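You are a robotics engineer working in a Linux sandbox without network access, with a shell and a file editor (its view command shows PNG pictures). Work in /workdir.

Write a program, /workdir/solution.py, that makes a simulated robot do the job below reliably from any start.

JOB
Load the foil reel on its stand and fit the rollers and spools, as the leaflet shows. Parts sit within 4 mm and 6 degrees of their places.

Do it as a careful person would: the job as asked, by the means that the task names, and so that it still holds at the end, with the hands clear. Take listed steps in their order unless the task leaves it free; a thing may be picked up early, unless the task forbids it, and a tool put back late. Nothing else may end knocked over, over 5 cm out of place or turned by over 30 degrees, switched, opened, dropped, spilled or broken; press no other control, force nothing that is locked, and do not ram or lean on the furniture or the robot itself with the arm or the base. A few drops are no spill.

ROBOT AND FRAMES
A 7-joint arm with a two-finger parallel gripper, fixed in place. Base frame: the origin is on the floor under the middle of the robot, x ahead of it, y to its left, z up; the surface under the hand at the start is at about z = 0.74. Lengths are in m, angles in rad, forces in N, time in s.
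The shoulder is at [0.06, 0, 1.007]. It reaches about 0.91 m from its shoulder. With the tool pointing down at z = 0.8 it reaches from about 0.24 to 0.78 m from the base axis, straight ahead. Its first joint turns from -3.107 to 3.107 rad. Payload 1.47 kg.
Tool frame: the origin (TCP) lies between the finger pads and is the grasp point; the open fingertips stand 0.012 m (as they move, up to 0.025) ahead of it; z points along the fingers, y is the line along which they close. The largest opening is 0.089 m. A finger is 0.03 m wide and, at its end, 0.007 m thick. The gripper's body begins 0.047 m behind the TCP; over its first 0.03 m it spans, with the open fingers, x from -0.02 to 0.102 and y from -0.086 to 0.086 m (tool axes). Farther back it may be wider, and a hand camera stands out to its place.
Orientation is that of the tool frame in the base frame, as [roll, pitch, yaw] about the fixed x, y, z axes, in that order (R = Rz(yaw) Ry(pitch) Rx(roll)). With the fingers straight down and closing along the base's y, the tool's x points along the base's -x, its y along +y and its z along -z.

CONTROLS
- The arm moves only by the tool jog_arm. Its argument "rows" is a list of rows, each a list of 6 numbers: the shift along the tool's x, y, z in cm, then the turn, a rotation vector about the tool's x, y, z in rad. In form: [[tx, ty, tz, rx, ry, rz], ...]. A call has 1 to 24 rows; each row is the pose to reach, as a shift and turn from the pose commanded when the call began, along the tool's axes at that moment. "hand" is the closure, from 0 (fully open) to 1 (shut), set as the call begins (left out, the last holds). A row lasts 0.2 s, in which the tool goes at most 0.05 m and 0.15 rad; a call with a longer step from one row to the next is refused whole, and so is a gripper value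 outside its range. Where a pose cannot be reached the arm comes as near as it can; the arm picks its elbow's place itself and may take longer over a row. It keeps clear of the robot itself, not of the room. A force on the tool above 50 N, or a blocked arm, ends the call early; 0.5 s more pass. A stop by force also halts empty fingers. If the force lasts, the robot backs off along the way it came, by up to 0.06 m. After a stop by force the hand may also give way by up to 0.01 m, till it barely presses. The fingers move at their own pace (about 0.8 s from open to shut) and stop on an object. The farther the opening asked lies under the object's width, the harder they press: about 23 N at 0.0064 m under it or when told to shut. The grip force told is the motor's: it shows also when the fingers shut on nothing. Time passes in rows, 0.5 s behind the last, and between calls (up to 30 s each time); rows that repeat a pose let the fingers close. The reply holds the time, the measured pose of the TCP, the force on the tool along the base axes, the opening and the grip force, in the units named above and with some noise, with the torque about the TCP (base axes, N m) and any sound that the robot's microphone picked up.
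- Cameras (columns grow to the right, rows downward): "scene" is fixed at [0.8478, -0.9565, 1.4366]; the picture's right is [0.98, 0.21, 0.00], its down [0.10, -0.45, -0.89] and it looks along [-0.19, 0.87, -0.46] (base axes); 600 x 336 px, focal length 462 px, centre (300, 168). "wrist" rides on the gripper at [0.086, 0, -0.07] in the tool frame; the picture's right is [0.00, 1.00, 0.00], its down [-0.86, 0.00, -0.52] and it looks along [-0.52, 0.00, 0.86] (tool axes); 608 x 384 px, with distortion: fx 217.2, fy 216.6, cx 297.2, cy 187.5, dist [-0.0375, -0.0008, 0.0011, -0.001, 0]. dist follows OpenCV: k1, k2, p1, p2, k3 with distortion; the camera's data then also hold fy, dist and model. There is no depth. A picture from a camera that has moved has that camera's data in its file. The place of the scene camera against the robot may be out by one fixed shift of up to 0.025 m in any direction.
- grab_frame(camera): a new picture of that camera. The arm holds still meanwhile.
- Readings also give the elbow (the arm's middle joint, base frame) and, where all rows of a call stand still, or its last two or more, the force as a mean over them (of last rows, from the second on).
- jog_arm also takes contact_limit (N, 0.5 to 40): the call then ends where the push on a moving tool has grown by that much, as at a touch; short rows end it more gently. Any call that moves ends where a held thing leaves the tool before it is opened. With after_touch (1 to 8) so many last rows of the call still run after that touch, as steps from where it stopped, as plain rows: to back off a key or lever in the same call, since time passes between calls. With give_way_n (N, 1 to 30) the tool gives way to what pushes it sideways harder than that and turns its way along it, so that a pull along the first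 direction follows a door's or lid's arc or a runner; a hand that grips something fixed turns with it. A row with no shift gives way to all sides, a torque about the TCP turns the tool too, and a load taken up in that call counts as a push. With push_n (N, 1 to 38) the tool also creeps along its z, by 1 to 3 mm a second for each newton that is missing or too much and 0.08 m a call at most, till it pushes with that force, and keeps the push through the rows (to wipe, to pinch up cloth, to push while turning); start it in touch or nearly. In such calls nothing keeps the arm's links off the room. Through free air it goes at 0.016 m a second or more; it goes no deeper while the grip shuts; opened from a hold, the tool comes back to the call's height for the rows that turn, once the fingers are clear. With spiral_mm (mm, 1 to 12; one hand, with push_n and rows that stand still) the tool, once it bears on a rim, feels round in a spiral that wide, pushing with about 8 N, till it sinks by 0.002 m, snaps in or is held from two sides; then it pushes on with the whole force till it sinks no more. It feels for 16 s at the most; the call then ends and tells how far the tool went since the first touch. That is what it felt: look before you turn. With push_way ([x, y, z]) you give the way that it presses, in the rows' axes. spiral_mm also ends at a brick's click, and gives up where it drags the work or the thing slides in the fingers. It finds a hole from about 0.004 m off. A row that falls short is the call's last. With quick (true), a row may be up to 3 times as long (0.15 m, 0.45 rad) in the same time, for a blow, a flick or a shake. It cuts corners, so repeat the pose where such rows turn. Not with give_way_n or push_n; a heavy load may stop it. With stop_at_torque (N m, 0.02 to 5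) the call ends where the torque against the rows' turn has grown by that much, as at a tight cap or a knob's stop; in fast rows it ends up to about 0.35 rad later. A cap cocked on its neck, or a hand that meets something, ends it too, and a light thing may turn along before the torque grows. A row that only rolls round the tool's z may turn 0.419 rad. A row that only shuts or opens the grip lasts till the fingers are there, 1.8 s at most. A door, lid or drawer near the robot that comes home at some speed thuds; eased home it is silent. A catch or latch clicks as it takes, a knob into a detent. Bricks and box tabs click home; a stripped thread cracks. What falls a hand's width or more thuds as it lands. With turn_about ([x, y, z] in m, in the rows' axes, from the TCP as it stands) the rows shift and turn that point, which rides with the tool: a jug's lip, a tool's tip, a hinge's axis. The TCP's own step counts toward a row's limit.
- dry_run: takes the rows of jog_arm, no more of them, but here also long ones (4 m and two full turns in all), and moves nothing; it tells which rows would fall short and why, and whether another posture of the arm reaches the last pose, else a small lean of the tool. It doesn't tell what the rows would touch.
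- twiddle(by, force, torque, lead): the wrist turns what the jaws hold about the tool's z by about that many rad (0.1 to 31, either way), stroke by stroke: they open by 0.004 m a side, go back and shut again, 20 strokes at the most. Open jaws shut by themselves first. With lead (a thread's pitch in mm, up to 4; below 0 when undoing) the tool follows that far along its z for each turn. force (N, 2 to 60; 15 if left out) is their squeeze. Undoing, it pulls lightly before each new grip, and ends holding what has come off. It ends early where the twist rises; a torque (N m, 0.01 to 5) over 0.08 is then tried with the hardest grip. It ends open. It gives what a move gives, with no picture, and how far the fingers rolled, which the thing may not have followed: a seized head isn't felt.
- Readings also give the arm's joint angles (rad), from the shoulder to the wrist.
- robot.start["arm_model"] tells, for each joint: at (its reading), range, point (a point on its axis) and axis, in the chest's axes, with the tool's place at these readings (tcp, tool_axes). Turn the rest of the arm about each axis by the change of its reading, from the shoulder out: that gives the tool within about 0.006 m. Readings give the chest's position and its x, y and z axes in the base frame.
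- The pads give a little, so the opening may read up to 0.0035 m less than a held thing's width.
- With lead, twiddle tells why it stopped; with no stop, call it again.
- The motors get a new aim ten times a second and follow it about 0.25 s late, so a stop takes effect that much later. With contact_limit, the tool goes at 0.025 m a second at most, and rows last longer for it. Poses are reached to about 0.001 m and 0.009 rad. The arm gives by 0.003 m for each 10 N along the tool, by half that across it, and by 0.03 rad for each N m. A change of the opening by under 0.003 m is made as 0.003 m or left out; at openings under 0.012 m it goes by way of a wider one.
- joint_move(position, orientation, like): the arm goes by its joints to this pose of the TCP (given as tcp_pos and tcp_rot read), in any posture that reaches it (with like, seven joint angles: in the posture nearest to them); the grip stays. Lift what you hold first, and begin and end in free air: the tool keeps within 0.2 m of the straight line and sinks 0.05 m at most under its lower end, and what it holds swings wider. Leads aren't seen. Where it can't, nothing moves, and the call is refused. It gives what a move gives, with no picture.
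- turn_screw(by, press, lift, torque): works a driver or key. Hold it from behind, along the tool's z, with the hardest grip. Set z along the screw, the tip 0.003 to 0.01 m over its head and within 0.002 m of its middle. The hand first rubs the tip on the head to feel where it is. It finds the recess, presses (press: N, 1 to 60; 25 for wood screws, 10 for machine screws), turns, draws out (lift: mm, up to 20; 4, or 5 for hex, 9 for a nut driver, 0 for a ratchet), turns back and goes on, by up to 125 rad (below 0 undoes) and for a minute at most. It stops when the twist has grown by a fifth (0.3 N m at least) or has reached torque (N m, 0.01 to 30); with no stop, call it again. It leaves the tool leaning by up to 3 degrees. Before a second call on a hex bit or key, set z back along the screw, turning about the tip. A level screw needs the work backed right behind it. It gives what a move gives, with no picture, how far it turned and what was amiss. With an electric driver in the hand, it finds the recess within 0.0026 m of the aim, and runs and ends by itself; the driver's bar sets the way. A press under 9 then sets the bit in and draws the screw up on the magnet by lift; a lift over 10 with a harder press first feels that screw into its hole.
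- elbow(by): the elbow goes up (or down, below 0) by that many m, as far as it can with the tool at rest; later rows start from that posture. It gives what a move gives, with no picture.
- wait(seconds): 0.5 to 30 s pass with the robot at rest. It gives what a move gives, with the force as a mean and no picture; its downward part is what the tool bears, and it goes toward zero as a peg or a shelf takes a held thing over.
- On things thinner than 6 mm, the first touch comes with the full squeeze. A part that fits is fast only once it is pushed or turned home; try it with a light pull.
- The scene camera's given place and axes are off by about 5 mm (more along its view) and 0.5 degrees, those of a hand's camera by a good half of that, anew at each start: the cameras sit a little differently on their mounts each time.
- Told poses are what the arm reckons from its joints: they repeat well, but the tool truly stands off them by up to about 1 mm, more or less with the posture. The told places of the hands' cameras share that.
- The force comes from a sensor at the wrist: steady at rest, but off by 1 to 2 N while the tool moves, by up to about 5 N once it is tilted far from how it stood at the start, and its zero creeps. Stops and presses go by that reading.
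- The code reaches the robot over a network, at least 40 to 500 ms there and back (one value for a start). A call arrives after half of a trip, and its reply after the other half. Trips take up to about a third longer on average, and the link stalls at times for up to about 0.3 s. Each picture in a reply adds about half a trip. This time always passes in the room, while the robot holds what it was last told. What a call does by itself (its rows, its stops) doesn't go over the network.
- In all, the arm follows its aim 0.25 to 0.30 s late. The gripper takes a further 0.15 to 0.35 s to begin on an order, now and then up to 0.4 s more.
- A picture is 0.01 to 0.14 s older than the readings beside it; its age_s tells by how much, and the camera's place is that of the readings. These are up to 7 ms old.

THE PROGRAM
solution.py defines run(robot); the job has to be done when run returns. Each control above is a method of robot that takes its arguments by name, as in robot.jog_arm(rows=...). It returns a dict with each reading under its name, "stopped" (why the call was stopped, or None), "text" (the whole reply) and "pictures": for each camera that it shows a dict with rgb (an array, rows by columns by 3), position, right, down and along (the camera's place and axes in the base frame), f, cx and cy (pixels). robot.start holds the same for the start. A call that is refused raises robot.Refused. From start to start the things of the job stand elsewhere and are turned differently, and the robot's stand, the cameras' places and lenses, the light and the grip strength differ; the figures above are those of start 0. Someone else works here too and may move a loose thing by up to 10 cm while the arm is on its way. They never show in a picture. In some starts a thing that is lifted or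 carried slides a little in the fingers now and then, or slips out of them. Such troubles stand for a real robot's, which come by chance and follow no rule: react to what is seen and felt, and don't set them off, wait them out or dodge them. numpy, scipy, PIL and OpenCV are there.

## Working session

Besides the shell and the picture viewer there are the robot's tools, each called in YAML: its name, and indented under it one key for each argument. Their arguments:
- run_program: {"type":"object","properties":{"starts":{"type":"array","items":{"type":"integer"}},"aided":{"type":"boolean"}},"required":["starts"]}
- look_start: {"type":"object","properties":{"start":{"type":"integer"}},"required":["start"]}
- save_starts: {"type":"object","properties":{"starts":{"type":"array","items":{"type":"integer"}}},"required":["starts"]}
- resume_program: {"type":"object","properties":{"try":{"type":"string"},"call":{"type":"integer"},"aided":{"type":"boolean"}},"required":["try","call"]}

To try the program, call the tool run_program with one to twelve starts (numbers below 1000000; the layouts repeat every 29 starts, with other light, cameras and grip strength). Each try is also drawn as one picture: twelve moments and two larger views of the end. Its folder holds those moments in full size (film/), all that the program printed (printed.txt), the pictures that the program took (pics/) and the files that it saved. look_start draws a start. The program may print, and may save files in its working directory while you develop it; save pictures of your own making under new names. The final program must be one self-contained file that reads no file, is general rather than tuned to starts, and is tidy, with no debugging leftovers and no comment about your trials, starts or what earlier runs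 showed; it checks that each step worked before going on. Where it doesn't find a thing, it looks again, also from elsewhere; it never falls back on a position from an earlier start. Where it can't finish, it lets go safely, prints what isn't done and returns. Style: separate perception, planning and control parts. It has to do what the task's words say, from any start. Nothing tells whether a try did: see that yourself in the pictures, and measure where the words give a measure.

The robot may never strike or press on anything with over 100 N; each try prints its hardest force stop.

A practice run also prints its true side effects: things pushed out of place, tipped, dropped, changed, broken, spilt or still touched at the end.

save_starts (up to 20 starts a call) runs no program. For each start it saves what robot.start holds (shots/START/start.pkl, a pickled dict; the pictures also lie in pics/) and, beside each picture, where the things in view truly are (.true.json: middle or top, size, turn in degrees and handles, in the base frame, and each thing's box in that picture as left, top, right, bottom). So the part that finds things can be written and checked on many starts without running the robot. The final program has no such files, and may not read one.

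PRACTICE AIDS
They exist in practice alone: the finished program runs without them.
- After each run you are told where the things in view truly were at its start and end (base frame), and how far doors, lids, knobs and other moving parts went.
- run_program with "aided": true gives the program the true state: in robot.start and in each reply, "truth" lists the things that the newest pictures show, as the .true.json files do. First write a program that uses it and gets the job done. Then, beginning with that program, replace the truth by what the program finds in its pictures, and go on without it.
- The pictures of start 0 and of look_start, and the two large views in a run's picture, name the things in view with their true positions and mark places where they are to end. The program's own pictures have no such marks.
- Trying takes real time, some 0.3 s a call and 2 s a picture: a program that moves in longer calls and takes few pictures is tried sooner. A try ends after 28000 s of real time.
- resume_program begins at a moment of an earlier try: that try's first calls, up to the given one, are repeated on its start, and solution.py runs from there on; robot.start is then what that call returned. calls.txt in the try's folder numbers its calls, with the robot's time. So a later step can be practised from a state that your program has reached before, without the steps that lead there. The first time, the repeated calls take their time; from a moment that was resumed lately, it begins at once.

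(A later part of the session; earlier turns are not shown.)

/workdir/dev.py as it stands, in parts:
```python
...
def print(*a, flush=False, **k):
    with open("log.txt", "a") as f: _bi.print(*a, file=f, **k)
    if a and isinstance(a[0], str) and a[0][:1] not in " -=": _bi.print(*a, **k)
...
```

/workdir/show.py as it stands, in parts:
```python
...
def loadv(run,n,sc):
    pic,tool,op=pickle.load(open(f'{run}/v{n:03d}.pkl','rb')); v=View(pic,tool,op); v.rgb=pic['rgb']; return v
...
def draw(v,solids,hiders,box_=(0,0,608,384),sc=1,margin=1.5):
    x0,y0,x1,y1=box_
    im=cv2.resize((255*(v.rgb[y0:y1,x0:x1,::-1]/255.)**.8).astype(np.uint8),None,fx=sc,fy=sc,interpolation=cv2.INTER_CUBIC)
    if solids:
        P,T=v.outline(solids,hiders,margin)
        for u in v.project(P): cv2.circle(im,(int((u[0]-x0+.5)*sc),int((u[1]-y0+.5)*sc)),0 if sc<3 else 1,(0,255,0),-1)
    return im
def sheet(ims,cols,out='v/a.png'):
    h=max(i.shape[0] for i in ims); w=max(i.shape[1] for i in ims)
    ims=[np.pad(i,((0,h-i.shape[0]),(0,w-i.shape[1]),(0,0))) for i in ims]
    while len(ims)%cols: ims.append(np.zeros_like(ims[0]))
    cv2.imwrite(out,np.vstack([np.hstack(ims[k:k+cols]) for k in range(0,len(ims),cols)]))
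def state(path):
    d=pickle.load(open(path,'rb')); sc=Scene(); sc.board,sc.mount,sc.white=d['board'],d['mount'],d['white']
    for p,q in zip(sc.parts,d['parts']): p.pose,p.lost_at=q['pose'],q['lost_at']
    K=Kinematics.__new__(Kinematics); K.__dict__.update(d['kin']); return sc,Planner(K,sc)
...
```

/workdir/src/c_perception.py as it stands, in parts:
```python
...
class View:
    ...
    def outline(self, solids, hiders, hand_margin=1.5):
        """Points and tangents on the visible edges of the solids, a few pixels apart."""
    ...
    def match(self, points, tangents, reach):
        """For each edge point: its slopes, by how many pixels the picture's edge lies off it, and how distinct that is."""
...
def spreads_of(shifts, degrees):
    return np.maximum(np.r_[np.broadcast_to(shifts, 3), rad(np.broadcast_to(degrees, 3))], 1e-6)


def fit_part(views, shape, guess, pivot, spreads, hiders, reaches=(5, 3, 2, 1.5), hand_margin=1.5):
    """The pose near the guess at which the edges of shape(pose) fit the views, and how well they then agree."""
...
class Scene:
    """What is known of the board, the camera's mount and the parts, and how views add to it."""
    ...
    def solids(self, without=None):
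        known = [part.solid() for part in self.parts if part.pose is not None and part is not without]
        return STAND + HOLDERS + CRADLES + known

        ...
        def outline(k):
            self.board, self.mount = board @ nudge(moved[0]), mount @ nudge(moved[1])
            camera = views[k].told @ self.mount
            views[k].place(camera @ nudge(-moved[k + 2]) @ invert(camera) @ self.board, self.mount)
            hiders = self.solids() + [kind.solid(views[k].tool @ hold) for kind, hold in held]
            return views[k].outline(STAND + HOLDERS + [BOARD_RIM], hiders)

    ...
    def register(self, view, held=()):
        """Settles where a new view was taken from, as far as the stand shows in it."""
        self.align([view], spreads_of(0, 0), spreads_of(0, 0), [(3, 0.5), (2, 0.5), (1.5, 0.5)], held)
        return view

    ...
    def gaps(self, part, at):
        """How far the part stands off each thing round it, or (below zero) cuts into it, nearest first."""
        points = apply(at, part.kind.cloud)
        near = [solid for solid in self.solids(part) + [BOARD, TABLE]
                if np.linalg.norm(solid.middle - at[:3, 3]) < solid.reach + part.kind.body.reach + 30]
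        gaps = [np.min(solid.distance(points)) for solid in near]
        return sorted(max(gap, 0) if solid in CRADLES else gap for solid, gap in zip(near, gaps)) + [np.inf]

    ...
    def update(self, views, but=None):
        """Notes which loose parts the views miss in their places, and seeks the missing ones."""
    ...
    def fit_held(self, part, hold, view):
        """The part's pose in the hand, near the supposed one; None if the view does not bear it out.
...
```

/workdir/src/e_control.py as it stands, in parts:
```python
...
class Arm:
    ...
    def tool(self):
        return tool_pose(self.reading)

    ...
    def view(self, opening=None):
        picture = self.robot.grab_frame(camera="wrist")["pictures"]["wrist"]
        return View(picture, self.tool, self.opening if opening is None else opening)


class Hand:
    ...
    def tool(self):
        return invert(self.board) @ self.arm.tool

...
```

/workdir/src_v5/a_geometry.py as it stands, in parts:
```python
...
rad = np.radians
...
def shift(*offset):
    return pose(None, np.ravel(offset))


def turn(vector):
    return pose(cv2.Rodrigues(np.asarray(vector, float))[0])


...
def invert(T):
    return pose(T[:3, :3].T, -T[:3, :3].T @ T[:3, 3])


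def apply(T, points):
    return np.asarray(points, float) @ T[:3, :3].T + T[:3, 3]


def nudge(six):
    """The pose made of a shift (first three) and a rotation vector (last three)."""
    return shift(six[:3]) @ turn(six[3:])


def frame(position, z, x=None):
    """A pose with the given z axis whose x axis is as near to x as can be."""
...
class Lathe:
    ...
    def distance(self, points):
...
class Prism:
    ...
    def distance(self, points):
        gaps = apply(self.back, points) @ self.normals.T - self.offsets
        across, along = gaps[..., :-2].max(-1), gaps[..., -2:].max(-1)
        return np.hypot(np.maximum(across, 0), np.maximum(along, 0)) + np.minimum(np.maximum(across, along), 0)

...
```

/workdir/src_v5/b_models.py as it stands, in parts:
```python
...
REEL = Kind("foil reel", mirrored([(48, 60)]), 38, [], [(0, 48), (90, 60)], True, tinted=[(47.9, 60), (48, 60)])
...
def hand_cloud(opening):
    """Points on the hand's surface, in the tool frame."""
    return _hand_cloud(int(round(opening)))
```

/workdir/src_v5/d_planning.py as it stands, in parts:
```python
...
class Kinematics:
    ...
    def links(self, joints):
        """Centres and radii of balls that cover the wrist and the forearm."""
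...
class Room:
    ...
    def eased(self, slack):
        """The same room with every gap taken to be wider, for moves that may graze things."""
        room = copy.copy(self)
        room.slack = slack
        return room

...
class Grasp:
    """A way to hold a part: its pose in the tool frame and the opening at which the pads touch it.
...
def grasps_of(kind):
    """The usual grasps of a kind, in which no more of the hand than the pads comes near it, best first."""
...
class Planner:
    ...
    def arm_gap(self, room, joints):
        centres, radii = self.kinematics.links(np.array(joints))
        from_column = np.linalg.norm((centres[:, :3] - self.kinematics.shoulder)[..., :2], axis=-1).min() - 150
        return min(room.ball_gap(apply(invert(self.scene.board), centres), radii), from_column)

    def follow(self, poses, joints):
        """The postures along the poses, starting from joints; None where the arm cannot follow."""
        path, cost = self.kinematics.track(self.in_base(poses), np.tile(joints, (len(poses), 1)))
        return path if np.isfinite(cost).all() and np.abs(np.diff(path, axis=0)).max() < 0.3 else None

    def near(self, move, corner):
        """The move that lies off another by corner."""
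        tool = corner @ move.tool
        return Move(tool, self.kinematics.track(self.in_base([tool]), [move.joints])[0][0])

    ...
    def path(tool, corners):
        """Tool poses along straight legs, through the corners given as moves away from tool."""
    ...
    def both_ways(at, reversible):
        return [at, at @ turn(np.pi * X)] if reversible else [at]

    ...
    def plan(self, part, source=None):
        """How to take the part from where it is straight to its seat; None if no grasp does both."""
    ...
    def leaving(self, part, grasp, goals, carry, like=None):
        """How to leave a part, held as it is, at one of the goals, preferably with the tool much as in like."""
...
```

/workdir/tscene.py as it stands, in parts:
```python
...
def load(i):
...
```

```bash
cd /workdir; export OMP_NUM_THREADS=1 OPENBLAS_NUM_THREADS=1; cat > t20.py <<'E'
from show import *
from show import _p
ims=[]
for run,st,n in (('runs/027_start166',90,18),('runs/027_start171',93,18),('runs/027_start171',126,24)):
    sc,P=state(f'{run}/state{st:03d}.pkl'); p=sc.parts[2]; p.pose=p.cradle
    g,take,leave=P.plan(p); p.pose=None
    v=loadv(run,n,sc); sc.register(v,[(p.kind,g.hold)])
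    h=sc.fit_held(p,g.hold,v)
    d=invert(g.hold)@h
    print(run,n,'d',h[:3,3]-g.hold[:3,3],np.degrees(np.cross(g.hold[:3,2],h[:3,2])))
    s=p.kind.solid(v.tool@h); ims.append(draw(v,[s],[s],margin=0))
    g2=Grasp(h,g.width,top=g.top)
    room=P.room(p).eased(1.4); goals=P.both_ways(p.goal,True)
    at=leave.tool@h; goal=max(goals,key=lambda goal:goal[:3,2]@at[:3,2])
    for roll in (-20,-10,0,10,20):
        move=P.near(leave,frame(goal[:3,3],goal[:3,2],at[:3,0])@turn(rad(roll)*Z)@invert(at))
        back,carried=P.path(move.tool,[shift(-P.STAND_OFF*move.tool[:3,2])]),P.path(move.tool,leave.carry)
        solid=p.kind.solid(h)
        paths=[P.follow(x,move.joints) for x in (back,carried)]
        print(' roll',roll,'least',room.gaps(hand_cloud(g.width),carried).min().round(1),'own',[round(min(solid.distance(hand_cloud(g.width+sp)-w*Z).min() for w in (0,8,16,28))+1.4,1) for sp in (9,6,4)],'back',[room.gaps(hand_cloud(g.width+sp),back).min().round(1) for sp in (9,6,4)],[x is not None for x in paths], P.arm_gap(room,np.vstack([x for x in paths if x is not None])).round(1) if any(x is not None for x in paths) else None, move.joints)
sheet(ims,2)
E
python t20.py
```

```text
runs/027_start166 18 d [ 0.73 -0.47 -0.99] [-0.51 -1.52 -0.09]
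 roll -20 least 1.5 own [np.float64(2.5), np.float64(2.0), np.float64(1.2)] back [np.float32(-1.0), np.float32(0.0), np.float32(0.5)] [False, False] None [0.2  1.01 0.   1.21 1.53 1.31 3.08]
 roll -10 least 1.5 own [np.float64(2.5), np.float64(2.0), np.float64(1.2)] back [np.float32(-1.0), np.float32(0.0), np.float32(0.6)] [True, False] 59.0 [0.18 1.02 0.   1.25 1.64 1.39 2.88]
 roll 0 least 1.5 own [np.float64(2.5), np.float64(2.0), np.float64(1.2)] back [np.float32(-0.5), np.float32(-1.0), np.float32(0.6)] [True, True] 4.9 [0.16 1.06 0.   1.26 1.73 1.49 2.69]
 roll 10 least 1.5 own [np.float64(2.5), np.float64(2.0), np.float64(1.2)] back [np.float32(-1.0), np.float32(0.1), np.float32(0.6)] [True, True] -10.4 [0.15 1.13 0.   1.23 1.8  1.61 2.54]
 roll 20 least 1.5 own [np.float64(2.5), np.float64(2.0), np.float64(1.2)] back [np.float32(-1.0), np.float32(0.1), np.float32(0.6)] [True, True] -28.4 [0.14 1.21 0.   1.16 1.85 1.73 2.4 ]
runs/027_start171 18 d [-3.35  1.78  8.25] [-1.84 -0.43  1.67]
 roll -20 least 7.7 own [np.float64(1.3), np.float64(0.8), np.float64(0.0)] back [np.float32(3.6), np.float32(4.9), np.float32(5.8)] [True, True] 43.4 [0.1  0.52 0.   2.   1.52 1.34 2.75]
 roll -10 least 7.7 own [np.float64(1.3), np.float64(0.8), np.float64(0.0)] back [np.float32(3.6), np.float32(4.9), np.float32(5.9)] [True, True] 29.3 [0.07 0.56 0.   2.02 1.59 1.45 2.54]
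 roll 0 least 7.8 own [np.float64(1.3), np.float64(0.8), np.float64(0.0)] back [np.float32(3.5), np.float32(4.9), np.float32(5.9)] [True, True] 15.5 [0.03 0.62 0.   2.02 1.64 1.58 2.35]
 roll 10 least 7.8 own [np.float64(1.3), np.float64(0.8), np.float64(0.0)] back [np.float32(3.5), np.float32(4.8), np.float32(5.8)] [True, True] 0.4 [0.01 0.71 0.   2.   1.66 1.71 2.18]
 roll 20 least 6.9 own [np.float64(1.3), np.float64(0.8), np.float64(0.0)] back [np.float32(3.5), np.float32(4.9), np.float32(5.8)] [True, True] -22.8 [-0.01  0.81  0.    1.94  1.66  1.84  2.02]
runs/027_start171 24 d [-3.47  0.16  6.96] [-2.35 -6.81 -0.33]
 roll -20 least 2.5 own [np.float64(4.8), np.float64(3.6), np.float64(2.9)] back [np.float32(0.7), np.float32(1.2), np.float32(1.7)] [True, True] 24.4 [0.09 0.63 0.   1.87 1.46 1.45 2.81]
 roll -10 least 2.5 own [np.float64(4.8), np.float64(3.6), np.float64(2.9)] back [np.float32(0.8), np.float32(1.2), np.float32(1.7)] [True, True] 9.9 [0.06 0.66 0.   1.88 1.52 1.55 2.62]
 roll 0 least 2.4 own [np.float64(4.8), np.float64(3.6), np.float64(2.9)] back [np.float32(0.8), np.float32(1.3), np.float32(1.7)] [True, True] -7.8 [0.03 0.72 0.   1.88 1.55 1.65 2.43]
 roll 10 least 2.3 own [np.float64(4.8), np.float64(3.6), np.float64(2.9)] back [np.float32(0.8), np.float32(1.3), np.float32(1.7)] [True, True] -29.0 [0.01 0.78 0.   1.85 1.57 1.77 2.26]
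 roll 20 least -2.0 own [np.float64(4.8), np.float64(3.6), np.float64(2.9)] back [np.float32(0.8), np.float32(1.3), np.float32(1.7)] [True, True] -43.2 [-0.    0.87  0.    1.81  1.58  1.88  2.1 ]
```

View /workdir/v/a.png

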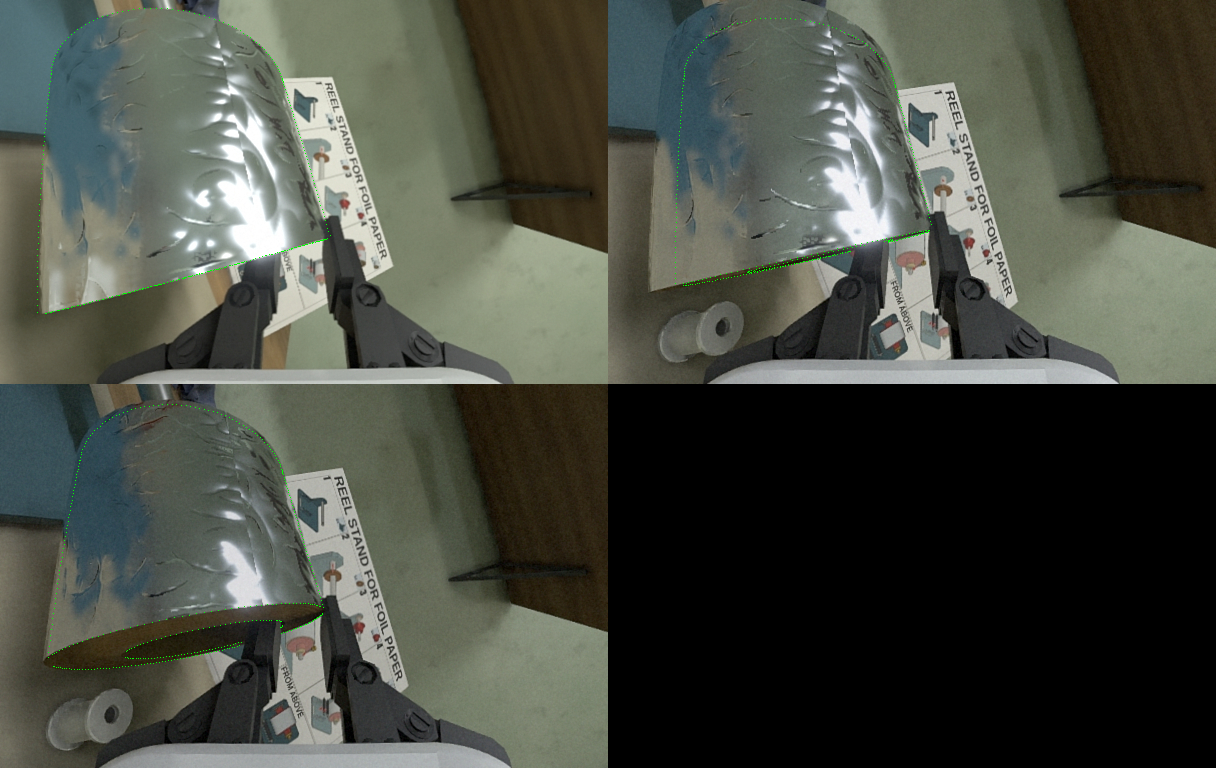

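```bash
cd /workdir; export OMP_NUM_THREADS=1 OPENBLAS_NUM_THREADS=1; cat > t21.py <<'E'
from show import *
from show import _p
import tscene
for run,st,n in (('runs/027_start166',90,18),('runs/027_start171',93,18),('runs/027_start171',126,24)):
    sc,P=state(f'{run}/state{st:03d}.pkl'); p=sc.parts[2]; p.pose=p.cradle
    g,take,leave=P.plan(p); p.pose=None
    v=loadv(run,n,sc); sc.register(v,[(p.kind,g.hold)])
    old=tscene.fit_part; L=[]
    def fp(*a,**k):
        r=old(*a,**k); s=p.kind.solid(r[0]); h=invert(v.tool)@r[0]; L.append((r[1],len(v.outline([s],[s],0)[0]),np.r_[h[:3,3]-g.hold[:3,3],np.degrees(np.cross(g.hold[:3,2],h[:3,2]))])); return r
    tscene.fit_part=fp
    h=sc.fit_held(p,g.hold,v); tscene.fit_part=old
    print(run,n,len(L))
    for l in sorted(L[:9],key=lambda l:-l[0])[:3]+sorted(L[9:],key=lambda l:-l[0])[:5]: print('  ',round(l[0],2),l[1],l[2])
    g2=Grasp(h,g.width,top=g.top); goals=P.both_ways(p.goal,True)
    r=P.leaving(p,g2,goals,leave.carry,leave); print(' leaving',r and r.cost)
    room=P.room(p)
    c,rr=P.kinematics.links(np.array([leave.joints])); c=apply(invert(sc.board),c)
    for s in room.bulky:
        d=(s.distance(c)-rr)
        if d.min()<40: print('   near',s.middle,d.min().round(1),d.argmin())
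    for x in P.path(leave.tool,leave.carry)[::4]:
        j=P.near(leave,x@invert(leave.tool)).joints; c,rr=P.kinematics.links(np.array([j])); c=apply(invert(sc.board),c)
        d,s=min((((s.distance(c)-rr).min(),s) for s in room.bulky),key=lambda e:e[0]); print('     ',x[:3,3],d.round(1),s.middle,(s.distance(c)-rr).argmin())
E
python t21.py
```

```text
runs/027_start166 18 9
   0.76 408 [ 0.73 -0.47 -0.99 -0.51 -1.52 -0.09]
   0.7 224 [ 0.72 -0.45 -0.61 -0.32 -1.16 -0.13]
   0.69 224 [ 0.63  0.11 -1.11  0.01 -1.32 -0.53]
 leaving None
      [ 28.04  80.91 138.58] 46.6 [255.25 -99.87  18.66] 2
      [ 57.04  80.91 138.58] 36.6 [255.25 -99.87  18.66] 2
      [ 86.04  80.91 138.58] 17.5 [350.27 -85.04  53.81] 2
      [114.95  71.14 138.58] 13.2 [350.27 -85.04  53.81] 2
      [143.87  61.38 138.58] 16.6 [350.27 -85.04  53.81] 2
      [172.78  51.61 138.58] 14.1 [350.27 -85.04  53.81] 1
      [201.7   41.84 138.58] 10.0 [350.27 -85.04  53.81] 0
runs/027_start171 18 177
   0.53 400 [-0.51 -0.17  3.81 -1.69  0.41  1.85]
   0.33 406 [-0.49 -0.38  1.35  0.   -2.24 -0.89]
   0.31 337 [-0.42  0.73  0.53 -0.81 -0.07  0.78]
   0.55 401 [-3.35  1.78  8.25 -1.84 -0.43  1.67]
   0.55 401 [-3.99  0.4   8.44 -1.81 -0.45  1.64]
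   0.53 400 [-0.51 -0.17  3.81 -1.69  0.41  1.85]
   0.46 402 [-6.61  2.18 12.36 -2.02 -1.15  1.57]
   0.44 230 [-4.21  1.68 10.7  -1.86  2.05  2.67]
 leaving 0.0
      [ 28.04  80.91 138.58] 46.4 [255.04 -99.82  18.83] 2
      [ 57.04  80.91 138.58] 36.3 [255.04 -99.82  18.83] 2
      [ 86.04  80.91 138.58] 17.6 [350.7  -84.75  54.37] 2
      [114.95  71.14 138.58] 13.2 [350.7  -84.75  54.37] 2
      [143.87  61.38 138.58] 16.7 [350.7  -84.75  54.37] 2
      [172.78  51.61 138.58] 14.0 [350.7  -84.75  54.37] 1
      [201.7   41.84 138.58] 9.9 [350.7  -84.75  54.37] 0
runs/027_start171 24 177
   0.39 406 [-2.57  1.22  3.07 -1.34 -4.21 -0.32]
   0.37 405 [-2.39  0.84  2.41 -1.5  -3.84 -0.01]
   0.32 403 [-2.73  0.57  2.16 -1.34 -2.1   0.52]
   0.53 414 [-3.47  0.16  6.96 -2.35 -6.81 -0.33]
   0.46 411 [-7.88  0.42 11.63 -2.39 -7.23 -0.45]
   0.43 411 [-8.28  1.12 12.46 -2.51 -7.23 -0.34]
   0.41 408 [-4.69  1.4   7.81 -2.04 -5.97 -0.31]
   0.41 414 [-4.57 -0.87  5.67 -1.25 -7.13 -1.55]
 leaving 2.3315069081875386
      [ 28.04  80.91 138.58] 46.4 [255.04 -99.82  18.83] 2
      [ 57.04  80.91 138.58] 36.3 [255.04 -99.82  18.83] 2
      [ 86.04  80.91 138.58] 17.6 [350.7  -84.75  54.37] 2
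      [114.95  71.14 138.58] 13.2 [350.7  -84.75  54.37] 2
      [143.87  61.38 138.58] 16.7 [350.7  -84.75  54.37] 2
      [172.78  51.61 138.58] 14.0 [350.7  -84.75  54.37] 1
      [201.7   41.84 138.58] 9.9 [350.7  -84.75  54.37] 0
```

```bash
cd /workdir; export OMP_NUM_THREADS=1 OPENBLAS_NUM_THREADS=1; cat > t22.py <<'E'
# collects first in-hand views of the reel
from show import *
import glob,re
out=[]
for run in sorted(glob.glob('runs/0[12]*')):
    if not os.path.exists(run+'/log.txt'): continue
    hold=None; first=False
    for l in open(run+'/log.txt').read().splitlines():
        m=re.match(r'-- call (\d+) t=\d+: (.*)',l)
        if m: cur=m.group(2).split()[-1]; call=int(m.group(1)); hold=None
        m=re.match(r'== foil reel .*? G\S+ (?:w\S+ )?\[(.*?)\]',l)
        if m:
            a=np.array(list(map(float,m.group(1).split()))); g=min(grasps_of(REEL),key=lambda g:np.abs(np.r_[g.hold[:3,3],g.hold[:3,2]]-a).max()); 
            hold=g.hold if np.abs(np.r_[g.hold[:3,3],g.hold[:3,2]]-a).max()<0.1 else None; k=0
        m=re.match(r'  view (\d+)',l)
        if m: n=int(m.group(1))
        if 'fit_held' in l and hold is not None and os.path.exists(f'{run}/state{call:03d}.pkl'):
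            out.append((run,call,n,hold,k,l.strip())); k+=1
pickle.dump(out,open('reelviews.pkl','wb')); print(len(out))
for o in out: print(o[0][5:],o[2],o[4],o[5][9:],end=' | ')
E
python t22.py
```

```text
126
017_start58 17 0 loose=0.79 | 017_start58 18 1 loose=0.69 | 017_start58 21 0 loose=0.83 | 017_start58 22 1 loose=0.74 | 017_start58 25 0 loose=0.79 | 017_start58 26 1 loose=0.78 | 017_start58 27 2 loose=0.78 | 018_start87 17 0 loose=0.82 | 018_start87 18 1 loose=0.83 | 018_start87 19 2 loose=0.79 | 018_start89 17 0 loose=0.78 | 018_start89 18 1 loose=0.83 | 018_start91 18 0 loose=0.7 | 018_start91 19 1 loose=0.83 | 018_start91 20 2 loose=0.8 | 019_start111 18 0 loose=0.86 | 019_start111 19 1 loose=0.78 | 019_start114 18 0 loose=0.81 | 019_start114 19 1 loose=0.77 | 019_start115 17 0 loose=0.65 | 019_start115 18 1 loose=0.66 | 019_start115 19 2 loose=0.65 | 019_start97 17 0 loose=0.71 | 019_start97 18 1 loose=0.64 | 019_start97 21 0 loose=0.72 | 019_start97 22 1 loose=0.75 | 020_start122 30 0 loose=0.81 | 020_start122 31 1 loose=0.76 | 020_start122 32 2 loose=0.86 | 020_start125 17 0 loose=0.7 | 020_start125 18 1 loose=0.66 | 020_start125 19 2 loose=0.69 | 020_start125 20 3 loose=0.7 | 020_start126 20 0 loose=0.69 | 020_start126 21 1 loose=0.71 | 020_start126 22 2 loose=0.75 | 020_start128 17 0 loose=0.79 | 020_start128 18 1 loose=0.81 | 020_start129 17 0 loose=0.88 | 020_start129 18 1 loose=0.84 | 020_start138 34 0 loose=0.75 | 020_start138 35 1 loose=0.78 | 020_start138 36 2 loose=0.81 | 025_start146 17 0 loose=0.79 | 025_start146 18 1 loose=0.77 | 025_start146 19 2 loose=0.77 | 025_start148 17 0 loose=0.67 | 025_start148 18 1 loose=0.75 | 025_start148 19 2 loose=0.75 | 025_start150 22 0 loose=0.8 | 025_start150 23 1 loose=0.79 | 025_start150 24 2 loose=0.8 | 025_start152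 17 0 loose=0.73 | 025_start152 18 1 loose=0.75 | 025_start152 19 2 loose=0.67 | 025_start153 17 0 loose=0.75 | 025_start153 18 1 loose=0.74 | 025_start153 19 2 loose=0.72 | 025_start156 29 0 loose=0.74 | 025_start156 30 1 loose=0.61 | 025_start156 31 2 loose=0.63 | 025_start159 18 0 loose=0.83 | 025_start159 19 1 loose=0.77 | 025_start160 19 0 loose=0.84 | 025_start160 20 1 loose=0.85 | 025_start160 21 2 loose=0.74 | 025_start161 17 0 loose=0.77 | 025_start161 18 1 loose=0.8 | 025_start161 19 2 loose=0.75 | 025_start162 18 0 loose=0.71 | 025_start162 19 1 loose=0.79 | 025_start162 20 2 loose=0.77 | 025_start162 21 3 loose=0.75 | 025_start163 17 0 loose=0.57 | 025_start163 18 1 loose=0.65 | 025_start163 19 2 loose=0.65 | 025_start163 20 3 loose=0.6 | 025_start164 24 0 loose=0.79 | 025_start164 25 1 loose=0.73 | 027_start165 18 0 loose=0.76 | 027_start165 19 1 loose=0.77 | 027_start165 20 2 loose=0.78 | 027_start166 18 0 loose=0.76 | 027_start166 19 1 loose=0.6 | 027_start166 20 2 loose=0.6 | 027_start166 21 3 loose=0.7 | 027_start166 22 4 loose=0.67 | 027_start166 25 0 loose=0.81 | 027_start166 26 1 loose=0.79 | 027_start167 17 0 loose=0.67 | 027_start167 18 1 loose=0.72 | 027_start167 19 2 loose=0.7 | 027_start167 20 3 loose=0.71 | 027_start168 18 0 loose=0.79 | 027_start168 19 1 loose=0.75 | 027_start168 20 2 loose=0.76 | 027_start169 22 0 loose=0.83 | 027_start169 23 1 loose=0.86 | 027_start169 24 2 loose=0.92 | 027_start170 18 0 loose=0.8 | 027_start170 19 1 loose=0.79 | 027_start171 18 0 loose=0.57 | 027_start171 24 0 loose=0.78 | 027_start171 25 1 loose=0.68 | 027_start171 28 0 loose=0.67 | 027_start171 29 1 loose=0.76 | 027_start171 30 2 loose=0.81 | 027_start172 17 0 loose=0.81 | 027_start172 18 1 loose=0.83 | 027_start172 19 2 loose=0.79 | 027_start173 22 0 loose=0.82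 | 027_start173 23 1 loose=0.81 | 027_start173 24 2 loose=0.84 | 027_start174 18 0 loose=0.67 | 027_start174 19 1 loose=0.64 | 027_start174 20 2 loose=0.71 | 027_start174 21 3 loose=0.72 | 027_start174 22 4 loose=0.64 | 027_start176 18 0 loose=0.8 | 027_start176 19 1 loose=0.83 | 027_start176 20 2 loose=0.8 | 027_start178 23 0 loose=0.34 | 027_start178 29 0 loose=0.8 | 027_start178 30 1 loose=0.82 | 027_start178 31 2 loose=0.8 | 027_start178 32 3 loose=0.74 | 
```

```bash
cd /workdir; export OMP_NUM_THREADS=1 OPENBLAS_NUM_THREADS=1; cat > t23.py <<'E'
from show import *
import tscene
D=pickle.load(open('reelviews.pkl','rb'))
def state2(path):
    d=pickle.load(open(path,'rb')); sc=Scene(); sc.board,sc.mount,sc.white=d['board'],d['mount'],d['white']
    for p,q in zip(sc.parts,d['parts']): p.pose,p.lost_at=q['pose'],q['lost_at']
    return sc
def evo(sc,part,hold,view,reaches,sp,N,seed=0,stop=(0.7,8)):
    guess, closing, hiders = view.tool @ hold, view.tool[:3, 1], sc.solids(part)
    grip = apply(view.tool, [0, 0, 15]); across = np.cross(closing, guess[:3, 3] - view.eye)
    pivot = frame(grip, np.cross(across, closing), across); chance=np.random.default_rng(seed)
    best=(-1,guess,0)
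    for k in range(N):
        base=best[1] if k%2 else guess
        scale=(0.5 if k%2 else 0.6+k/25) if k else 0
        start=pivot@nudge(scale*chance.normal(0,sp))@invert(pivot)@base
        at,a=fit_part([view],part.kind.solid,start,pivot,spreads_of((3,1,3),4),hiders,reaches,0)
        merit=a-0.01*np.linalg.norm(apply(at@invert(guess),grip)-grip)
        if merit>best[0]: best=(merit,at,a)
        if k>=stop[1] and best[2]>stop[0]-k*0.002: break
    return invert(view.tool)@best[1],best[2],k+1
if __name__=='__main__':
  part_=int(sys.argv[1])
  for i,(run,call,n,hold,k,l) in enumerate(D):
    if i%2!=part_ or (k>0 and float(l.split('=')[1])>0.66): continue
    sc=state2(f'{run}/state{call:03d}.pkl'); p=sc.parts[2]; p.pose=None
    v=loadv(run,n,sc); sc.register(v,[(p.kind,hold)])
    L={}; tscene.note=lambda w,**k:L.update(k)
    def d(h): return np.r_[h[:3,3]-hold[:3,3],np.degrees(np.cross(hold[:3,2],h[:3,2]))].round(1) if h is not None else None
    h=sc.fit_held(p,hold,v); s=f'{run[5:]} {n} {k} old {L["loose"]:.2f} {d(h)}'
    for reaches in ((6,4,3,2,1.5),(12,9,6,4,3,2,1.5)):
        h,a,c=evo(sc,p,hold,v,reaches,spreads_of((1.5,1,2),3),80); s+=f' | {a:.2f} {c} {d(h)}'
    print(s,flush=True)
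E
(python t23.py 0 > v/o0.txt &  python t23.py 1 > v/o1.txt; wait); cat v/o0.txt v/o1.txt | sort | sed 's/  */ /g'
```

```text
017_start58 17 0 old 0.77 [ 1.2 -0.6 -1. -0.8 0.8 1.1] | 0.79 9 [ 1.5 -0.8 -0.7 -0.5 0.3 0.7] | 0.79 9 [ 1.5 -0.8 -0.6 -0.5 0.3 0.7]
017_start58 21 0 old 0.82 [ 0.9 -0.1 0.1 -0.3 -0.4 0.1] | 0.82 9 [ 0.9 -0.1 0.1 -0.3 -0.4 0.1] | 0.82 9 [ 0.9 -0.1 0.1 -0.3 -0.4 0.1]
017_start58 25 0 old 0.66 [ 0.9 -0.4 0.5 -1.2 0.9 1.6] | 0.79 9 [ 1.3 -1. 1.3 -0.8 0.1 0.8] | 0.78 9 [ 1.3 -1. 1.3 -0.8 0.1 0.8]
018_start87 17 0 old 0.63 [ 1.8 0.4 -0.8 -1.1 0.9 1.4] | 0.82 9 [ 2.2 -0.4 0.3 -0.6 -0.1 0.6] | 0.81 9 [ 2.2 -0.4 0.3 -0.6 -0.1 0.6]
018_start89 17 0 old 0.78 [ 0.2 0.1 0.2 -0.5 -1.4 -0.1] | 0.79 9 [ 0.2 0.1 0.2 -0.5 -1.4 -0.1] | 0.78 9 [ 0.2 0.1 0.2 -0.5 -1.4 -0.1]
018_start91 18 0 old 0.74 [ 0.7 -0.8 1.3 -1.2 -0.6 1. ] | 0.74 9 [ 1. 0.5 0.2 -1.6 0.1 1.7] | 0.84 9 [ 1.6 0.3 0.8 -1.3 -0.6 1. ]
019_start111 18 0 old 0.84 [ 1.9 0.2 -0.2 -0.8 0.7 1.1] | 0.85 9 [ 1.9 0.2 -0.2 -0.8 0.7 1.1] | 0.85 9 [ 1.9 0.2 -0.2 -0.8 0.7 1.1]
019_start114 18 0 old 0.81 [ 1.5 -0.1 -0.1 -0.5 -0.3 0.4] | 0.81 9 [ 1.5 -0.1 -0.1 -0.5 -0.3 0.4] | 0.81 9 [ 1.5 -0.1 -0.1 -0.5 -0.3 0.4]
019_start115 17 0 old 0.64 [ 1.8 -0.2 -0.1 -1.1 0.3 1.2] | 0.68 10 [ 2.4 -0.2 0.1 -0.8 -0.3 0.7] | 0.69 9 [ 2.4 -0.1 0.1 -0.8 -0.3 0.7]
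019_start115 18 1 old 0.66 [ 2. -0.2 0.3 -0.8 -0.3 0.7] | 0.71 16 [ 2.2 -1.2 2.5 -1.1 1.3 1.6] | 0.71 9 [ 2.2 -1.2 2.5 -1.1 1.3 1.6]
019_start115 19 2 old 0.65 [ 2.1 -0. 0. -0.8 -0.2 0.7] | 0.70 16 [ 2.4 -1. 2.3 -1. 1.4 1.6] | 0.69 9 [ 2.4 -1. 2.3 -1. 1.4 1.6]
019_start97 17 0 old 0.71 [ 0.1 -0.2 -0.5 -0.3 -1.6 -0.3] | 0.70 9 [ 0.1 -0.2 -0.4 -0.4 -1.6 -0.3] | 0.71 9 [ 0.1 -0.2 -0.4 -0.3 -1.6 -0.3]
019_start97 18 1 old 0.63 [ 0.6 -0.5 -0.2 -0.4 -1.6 -0.2] | 0.64 33 [ 0.6 -0.5 -0.2 -0.5 -1.6 -0.2] | 0.64 33 [ 0.6 -0.5 -0.2 -0.5 -1.6 -0.2]
019_start97 21 0 old 0.71 [ 0.9 -0.8 -0.4 -0.6 -1. 0.2] | 0.71 9 [ 0.9 -0.7 -0.4 -0.6 -1. 0.2] | 0.72 9 [ 0.9 -0.7 -0.4 -0.6 -1. 0.2]
020_start122 30 0 old 0.81 [-10.5 -3.6 5.1 5.4 -2. 6.2] | 0.81 10 [-10.6 -3.6 5. 5.5 -2.2 6.3] | 0.81 9 [-10.5 -3.6 5. 5.4 -2.1 6.3]
020_start125 17 0 old 0.69 [ 1.1 -0. 0.1 -0.8 -0.4 0.6] | 0.70 9 [ 1.3 -0.2 0.4 -0.6 -0.8 0.3] | 0.69 9 [ 1.3 -0.2 0.4 -0.6 -0.8 0.3]
020_start125 18 1 old 0.57 [ 0.4 -1.2 1.3 -0.6 -0.9 0.2] | 0.66 21 [ 1.8 0.6 0.6 -0.6 -0.8 0.3] | 0.72 9 [ 2.1 -0.4 2.2 -0.7 0.5 0.9]
020_start126 20 0 old 0.69 [ 0.5 -0.7 -0.1 -0.4 -1.8 -0.3] | 0.69 9 [ 0.5 -0.7 -0.1 -0.4 -1.8 -0.3] | 0.69 9 [ 0.5 -0.7 -0.1 -0.4 -1.8 -0.3]
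020_start128 17 0 old 0.71 [ 1.2 -1.3 0.5 -0.5 0. 0.5] | 0.80 9 [ 2.3 0.2 -0.1 -0.6 0. 0.6] | 0.80 9 [ 2.3 0.2 -0.2 -0.6 0. 0.6]
020_start129 17 0 old 0.82 [ 2.1 -0. -0.1 -0.7 -0.3 0.6] | 0.87 9 [ 2.1 -0.4 0.7 -0.8 0.4 0.9] | 0.87 9 [ 2.1 -0.4 0.7 -0.8 0.4 0.9]
020_start138 34 0 old 0.75 [ 0.6 -0.2 -0.1 -0.3 -1. -0.1] | 0.75 9 [ 0.6 -0.2 -0.1 -0.3 -1. -0.1] | 0.76 9 [ 0.6 -0.2 -0.1 -0.3 -1. -0.1]
025_start146 17 0 old 0.72 [ 1. -1.6 1. -0.8 -0.2 0.7] | 0.79 9 [ 2.3 -0. 0.3 -0.8 -0.2 0.7] | 0.79 9 [ 2.3 -0. 0.3 -0.8 -0.2 0.7]
025_start148 17 0 old 0.57 [ 0.7 -0.6 2.6 -1.1 -0.7 0.8] | 0.73 9 [ 2.6 0.1 0.8 -1.1 -0.6 0.9] | 0.73 9 [ 2.6 0.1 0.7 -1.1 -0.6 0.9]
025_start150 22 0 old 0.80 [ 3.7 1.4 4.7 -3.4 -2.3 2.6] | 0.73 48 [ 3.1 0.7 5.1 -3.4 -2.3 2.5] | 0.80 25 [ 3.6 1.4 4.7 -3.4 -2.3 2.6]
025_start152 17 0 old 0.73 [ 1.8 0.3 0.3 -1.4 0.5 1.6] | 0.73 9 [ 1.8 0.3 0.3 -1.4 0.5 1.6] | 0.77 9 [ 2.5 -0.5 1.9 -1.3 1.3 1.9]
025_start153 17 0 old 0.75 [ 1.5 -0.7 -0.4 -0.8 -0.8 0.5] | 0.70 9 [ 2.7 0.7 -1. -0.8 -0.7 0.6] | 0.75 9 [ 1.5 -0.8 -0.4 -0.8 -0.8 0.5]
025_start156 29 0 old 0.73 [ 0.9 -0.1 0.9 -0.7 -0.1 0.8] | 0.74 9 [ 0.9 -0.1 0.9 -0.7 -0.1 0.8] | 0.74 9 [ 0.9 -0.1 0.9 -0.7 -0.1 0.8]
025_start156 30 1 old 0.60 [ 0.9 0. 1.4 -0.6 0.6 1. ] | 0.61 48 [ 0.7 0. 1.3 -0.6 0.3 0.8] | 0.61 46 [ 0.8 0. 1.4 -0.6 0.5 0.9]
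025_start156 31 2 old 0.63 [ 0.9 -0.3 0.7 -0.7 -0. 0.8] | 0.60 53 [ 0.7 -0.2 1.5 -0.6 0.4 0.9] | 0.60 51 [ 0.7 -0.2 1.5 -0.6 0.4 0.9]
025_start159 18 0 old 0.83 [ 1.2 0.1 -0.2 -0.5 -0.6 0.3] | 0.83 9 [ 1.2 0.1 -0.2 -0.5 -0.6 0.3] | 0.83 9 [ 1.2 0.1 -0.2 -0.5 -0.6 0.3]
025_start160 19 0 old 0.84 [ 2.1 0.2 -0. -0.7 0.6 0.9] | 0.84 9 [ 2.1 0.2 -0. -0.7 0.6 0.9] | 0.84 9 [ 2.1 0.2 0. -0.7 0.6 0.9]
025_start161 17 0 old 0.78 [ 1. -0.3 1.2 -0.7 0.2 0.8] | 0.79 9 [ 1. -0.3 1.2 -0.7 0.2 0.8] | 0.78 9 [ 1. -0.3 1.2 -0.7 0.2 0.8]
025_start162 18 0 old 0.71 [ 0.4 -0.1 -0.4 -0.5 -1.4 -0. ] | 0.69 9 [ 0.4 -0.6 0.3 -0.9 -0.9 0.6] | 0.77 9 [ 0.5 -0.6 0.7 -0.5 -0.5 0.3]
025_start163 17 0 old 0.57 [ 0. -0.5 4. -1.9 -0.5 1.7] | 0.77 9 [ 2.7 0.9 1.4 -1.9 -0.3 1.8] | 0.77 9 [ 2.7 0.9 1.4 -1.9 -0.3 1.8]
025_start163 18 1 old 0.68 [ 4.1 2.7 0.6 -2. -0.3 1.9] | 0.79 9 [ 2.8 1. 1.6 -1.9 -0.4 1.8] | 0.79 9 [ 2.8 0.9 1.6 -1.9 -0.4 1.8]
025_start163 19 2 old 0.69 [ 4. 2.4 0.7 -1.8 -0.2 1.7] | 0.79 9 [ 2.6 0.5 1.7 -1.8 -0.3 1.7] | 0.79 9 [ 2.6 0.5 1.7 -1.8 -0.3 1.7]
025_start163 20 3 old 0.58 [ 4.6 2.4 0.7 -2. -0.3 1.9] | 0.80 9 [ 3.2 0.5 1.7 -2. -0.3 1.8] | 0.80 9 [ 3.2 0.5 1.7 -2. -0.3 1.8]
025_start164 24 0 old 0.78 [ 1.4 -0.3 -0.9 -0.4 -0.5 0.2] | 0.78 9 [ 1.4 -0.3 -0.9 -0.4 -0.5 0.2] | 0.78 9 [ 1.4 -0.3 -0.9 -0.4 -0.5 0.2]
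027_start165 18 0 old 0.76 [ 1.2 -0.2 -0.3 -0.2 -0.9 -0.2] | 0.76 9 [ 1.2 -0.2 -0.3 -0.2 -0.9 -0.2] | 0.77 9 [ 1.3 -0.2 -0.4 -0.2 -0.9 -0.2]
027_start166 18 0 old 0.76 [ 0.7 -0.5 -1. -0.5 -1.5 -0.1] | 0.76 9 [ 0.7 -0.9 -0.1 -0.5 -0.8 0.2] | 0.77 9 [ 0.7 -1.1 0.2 -0.6 -0.5 0.4]
027_start166 19 1 old 0.61 [-3.2 1.6 9.4 -2.5 -0.6 2.3] | 0.71 9 [ 3.1 0.5 3. -2.5 -0.6 2.3] | 0.68 14 [ 3.3 0.3 3.3 -2.4 -1.1 2. ]
027_start166 20 2 old 0.70 [ 3.7 0.5 3.6 -2.4 -1.1 2. ] | 0.70 9 [ 3.5 0.7 3.3 -2.5 -0.6 2.3] | 0.70 9 [ 3.7 0.4 3.6 -2.4 -1.1 2. ]
027_start166 25 0 old 0.67 [ 0.3 -0.4 -1.9 0.6 -0.7 -0.8] | 0.62 44 [ 0.2 0.5 -2.8 1. -1.3 -1.5] | 0.82 9 [ 0.4 -1.3 -1. 0.1 -0.1 -0.1]
027_start167 17 0 old 0.67 [ 1.5 0.6 0.6 -1.2 -0.4 1. ] | 0.72 9 [ 1.8 -0. 1.5 -1.5 -0.2 1.5] | 0.72 9 [ 1.8 -0. 1.5 -1.5 -0.1 1.4]
027_start168 18 0 old 0.65 [ 1.2 -1.1 1.1 -1.5 0.6 1.7] | 0.78 9 [ 2.5 0.6 0.3 -1.5 0.6 1.7] | 0.80 9 [ 2.5 0.6 0.4 -1.5 0.6 1.7]
027_start169 22 0 old 0.84 [-16.7 -5.9 6.3 7. -6.5 9.6] | 0.84 28 [-16.6 -6. 6.3 7.2 -6.6 9.8] | 0.84 10 [-16.7 -6. 6.3 7.2 -6.5 9.7]
027_start170 18 0 old 0.81 [ 0.5 -0.7 -0.1 -0.3 -1.3 -0.2] | 0.65 27 [-0.3 -0.1 -1.1 -0.9 -0.4 0.7] | 0.81 9 [ 0.5 -0.7 -0.1 -0.3 -1.3 -0.2]
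027_start171 18 0 old 0.55 [-3.3 1.8 8.3 -1.8 -0.4 1.7] | 0.72 9 [ 2.8 1.3 1.7 -1.7 -0.3 1.6] | 0.71 9 [ 2.8 1.3 1.7 -1.7 -0.3 1.6]
027_start171 24 0 old 0.53 [-3.5 0.2 7. -2.4 -6.8 -0.3] | 0.79 20 [-1.9 0.7 5.5 -2.3 -6.6 -0.3] | 0.78 12 [-1.9 0.7 5.5 -2.3 -6.6 -0.3]
027_start171 28 0 old 0.52 [-3.6 1.3 7. -1.5 -1.4 1. ] | 0.75 9 [ 2.6 0.2 0.1 -1.4 -1.2 0.9] | 0.75 9 [ 2.6 0.2 0.1 -1.4 -1.2 0.9]
027_start172 17 0 old 0.82 [ 2.4 -0.2 0.1 -0.8 -0.3 0.7] | 0.82 9 [ 2.4 -0.2 0.1 -0.8 -0.3 0.7] | 0.82 9 [ 2.4 -0.2 0.1 -0.8 -0.3 0.7]
027_start173 22 0 old 0.83 [-3.3 -4.3 12.5 7.8 6.7 5.2] | 0.82 9 [-3.3 -4.3 12.5 7.9 6.7 5.2] | 0.82 9 [-3.3 -4.3 12.4 7.9 6.7 5.3]
027_start174 18 0 old 0.67 [ 1.1 -0.4 0.5 -1.8 0.4 1.9] | 0.67 16 [ 1. -0.5 0.5 -1.8 0.4 2. ] | 0.70 9 [ 1.6 -0.6 1. -1.4 -0.2 1.3]
027_start174 19 1 old 0.63 [ 1.3 0.2 0.5 -1.5 0.6 1.8] | 0.71 30 [ 2. 0.2 0.9 -1.3 -0.1 1.3] | 0.71 9 [ 2. 0.2 0.9 -1.3 -0.1 1.3]
027_start174 22 4 old 0.50 [-3.6 1.2 8.2 -1.6 -0.3 1.5] | 0.64 32 [ 2.1 0.3 2. -1.5 -0.1 1.5] | 0.64 33 [ 2.1 0.3 2. -1.5 -0.1 1.5]
027_start176 18 0 old 0.76 [ 1.9 0.2 0.5 -0.9 -0.1 0.8] | 0.81 9 [ 2.2 0.6 0.3 -0.9 -0.1 0.8] | 0.77 9 [ 2.2 0.5 0.4 -0.9 -0. 0.8]
027_start178 23 0 old 0.34 None | 0.34 80 [ 2.7 -0.5 4.6 3.7 8.1 0.6] | 0.40 80 [ 3.7 -1.9 15.4 7.5 15.6 1.3]
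027_start178 29 0 old 0.80 [-0.9 -1.5 -0.4 -0.1 -0.4 -0. ] | 0.80 9 [-0.9 -1.6 -0.4 -0.1 -0.4 -0. ] | 0.81 9 [-0.9 -1.5 -0.4 -0.1 -0.4 -0. ]
```

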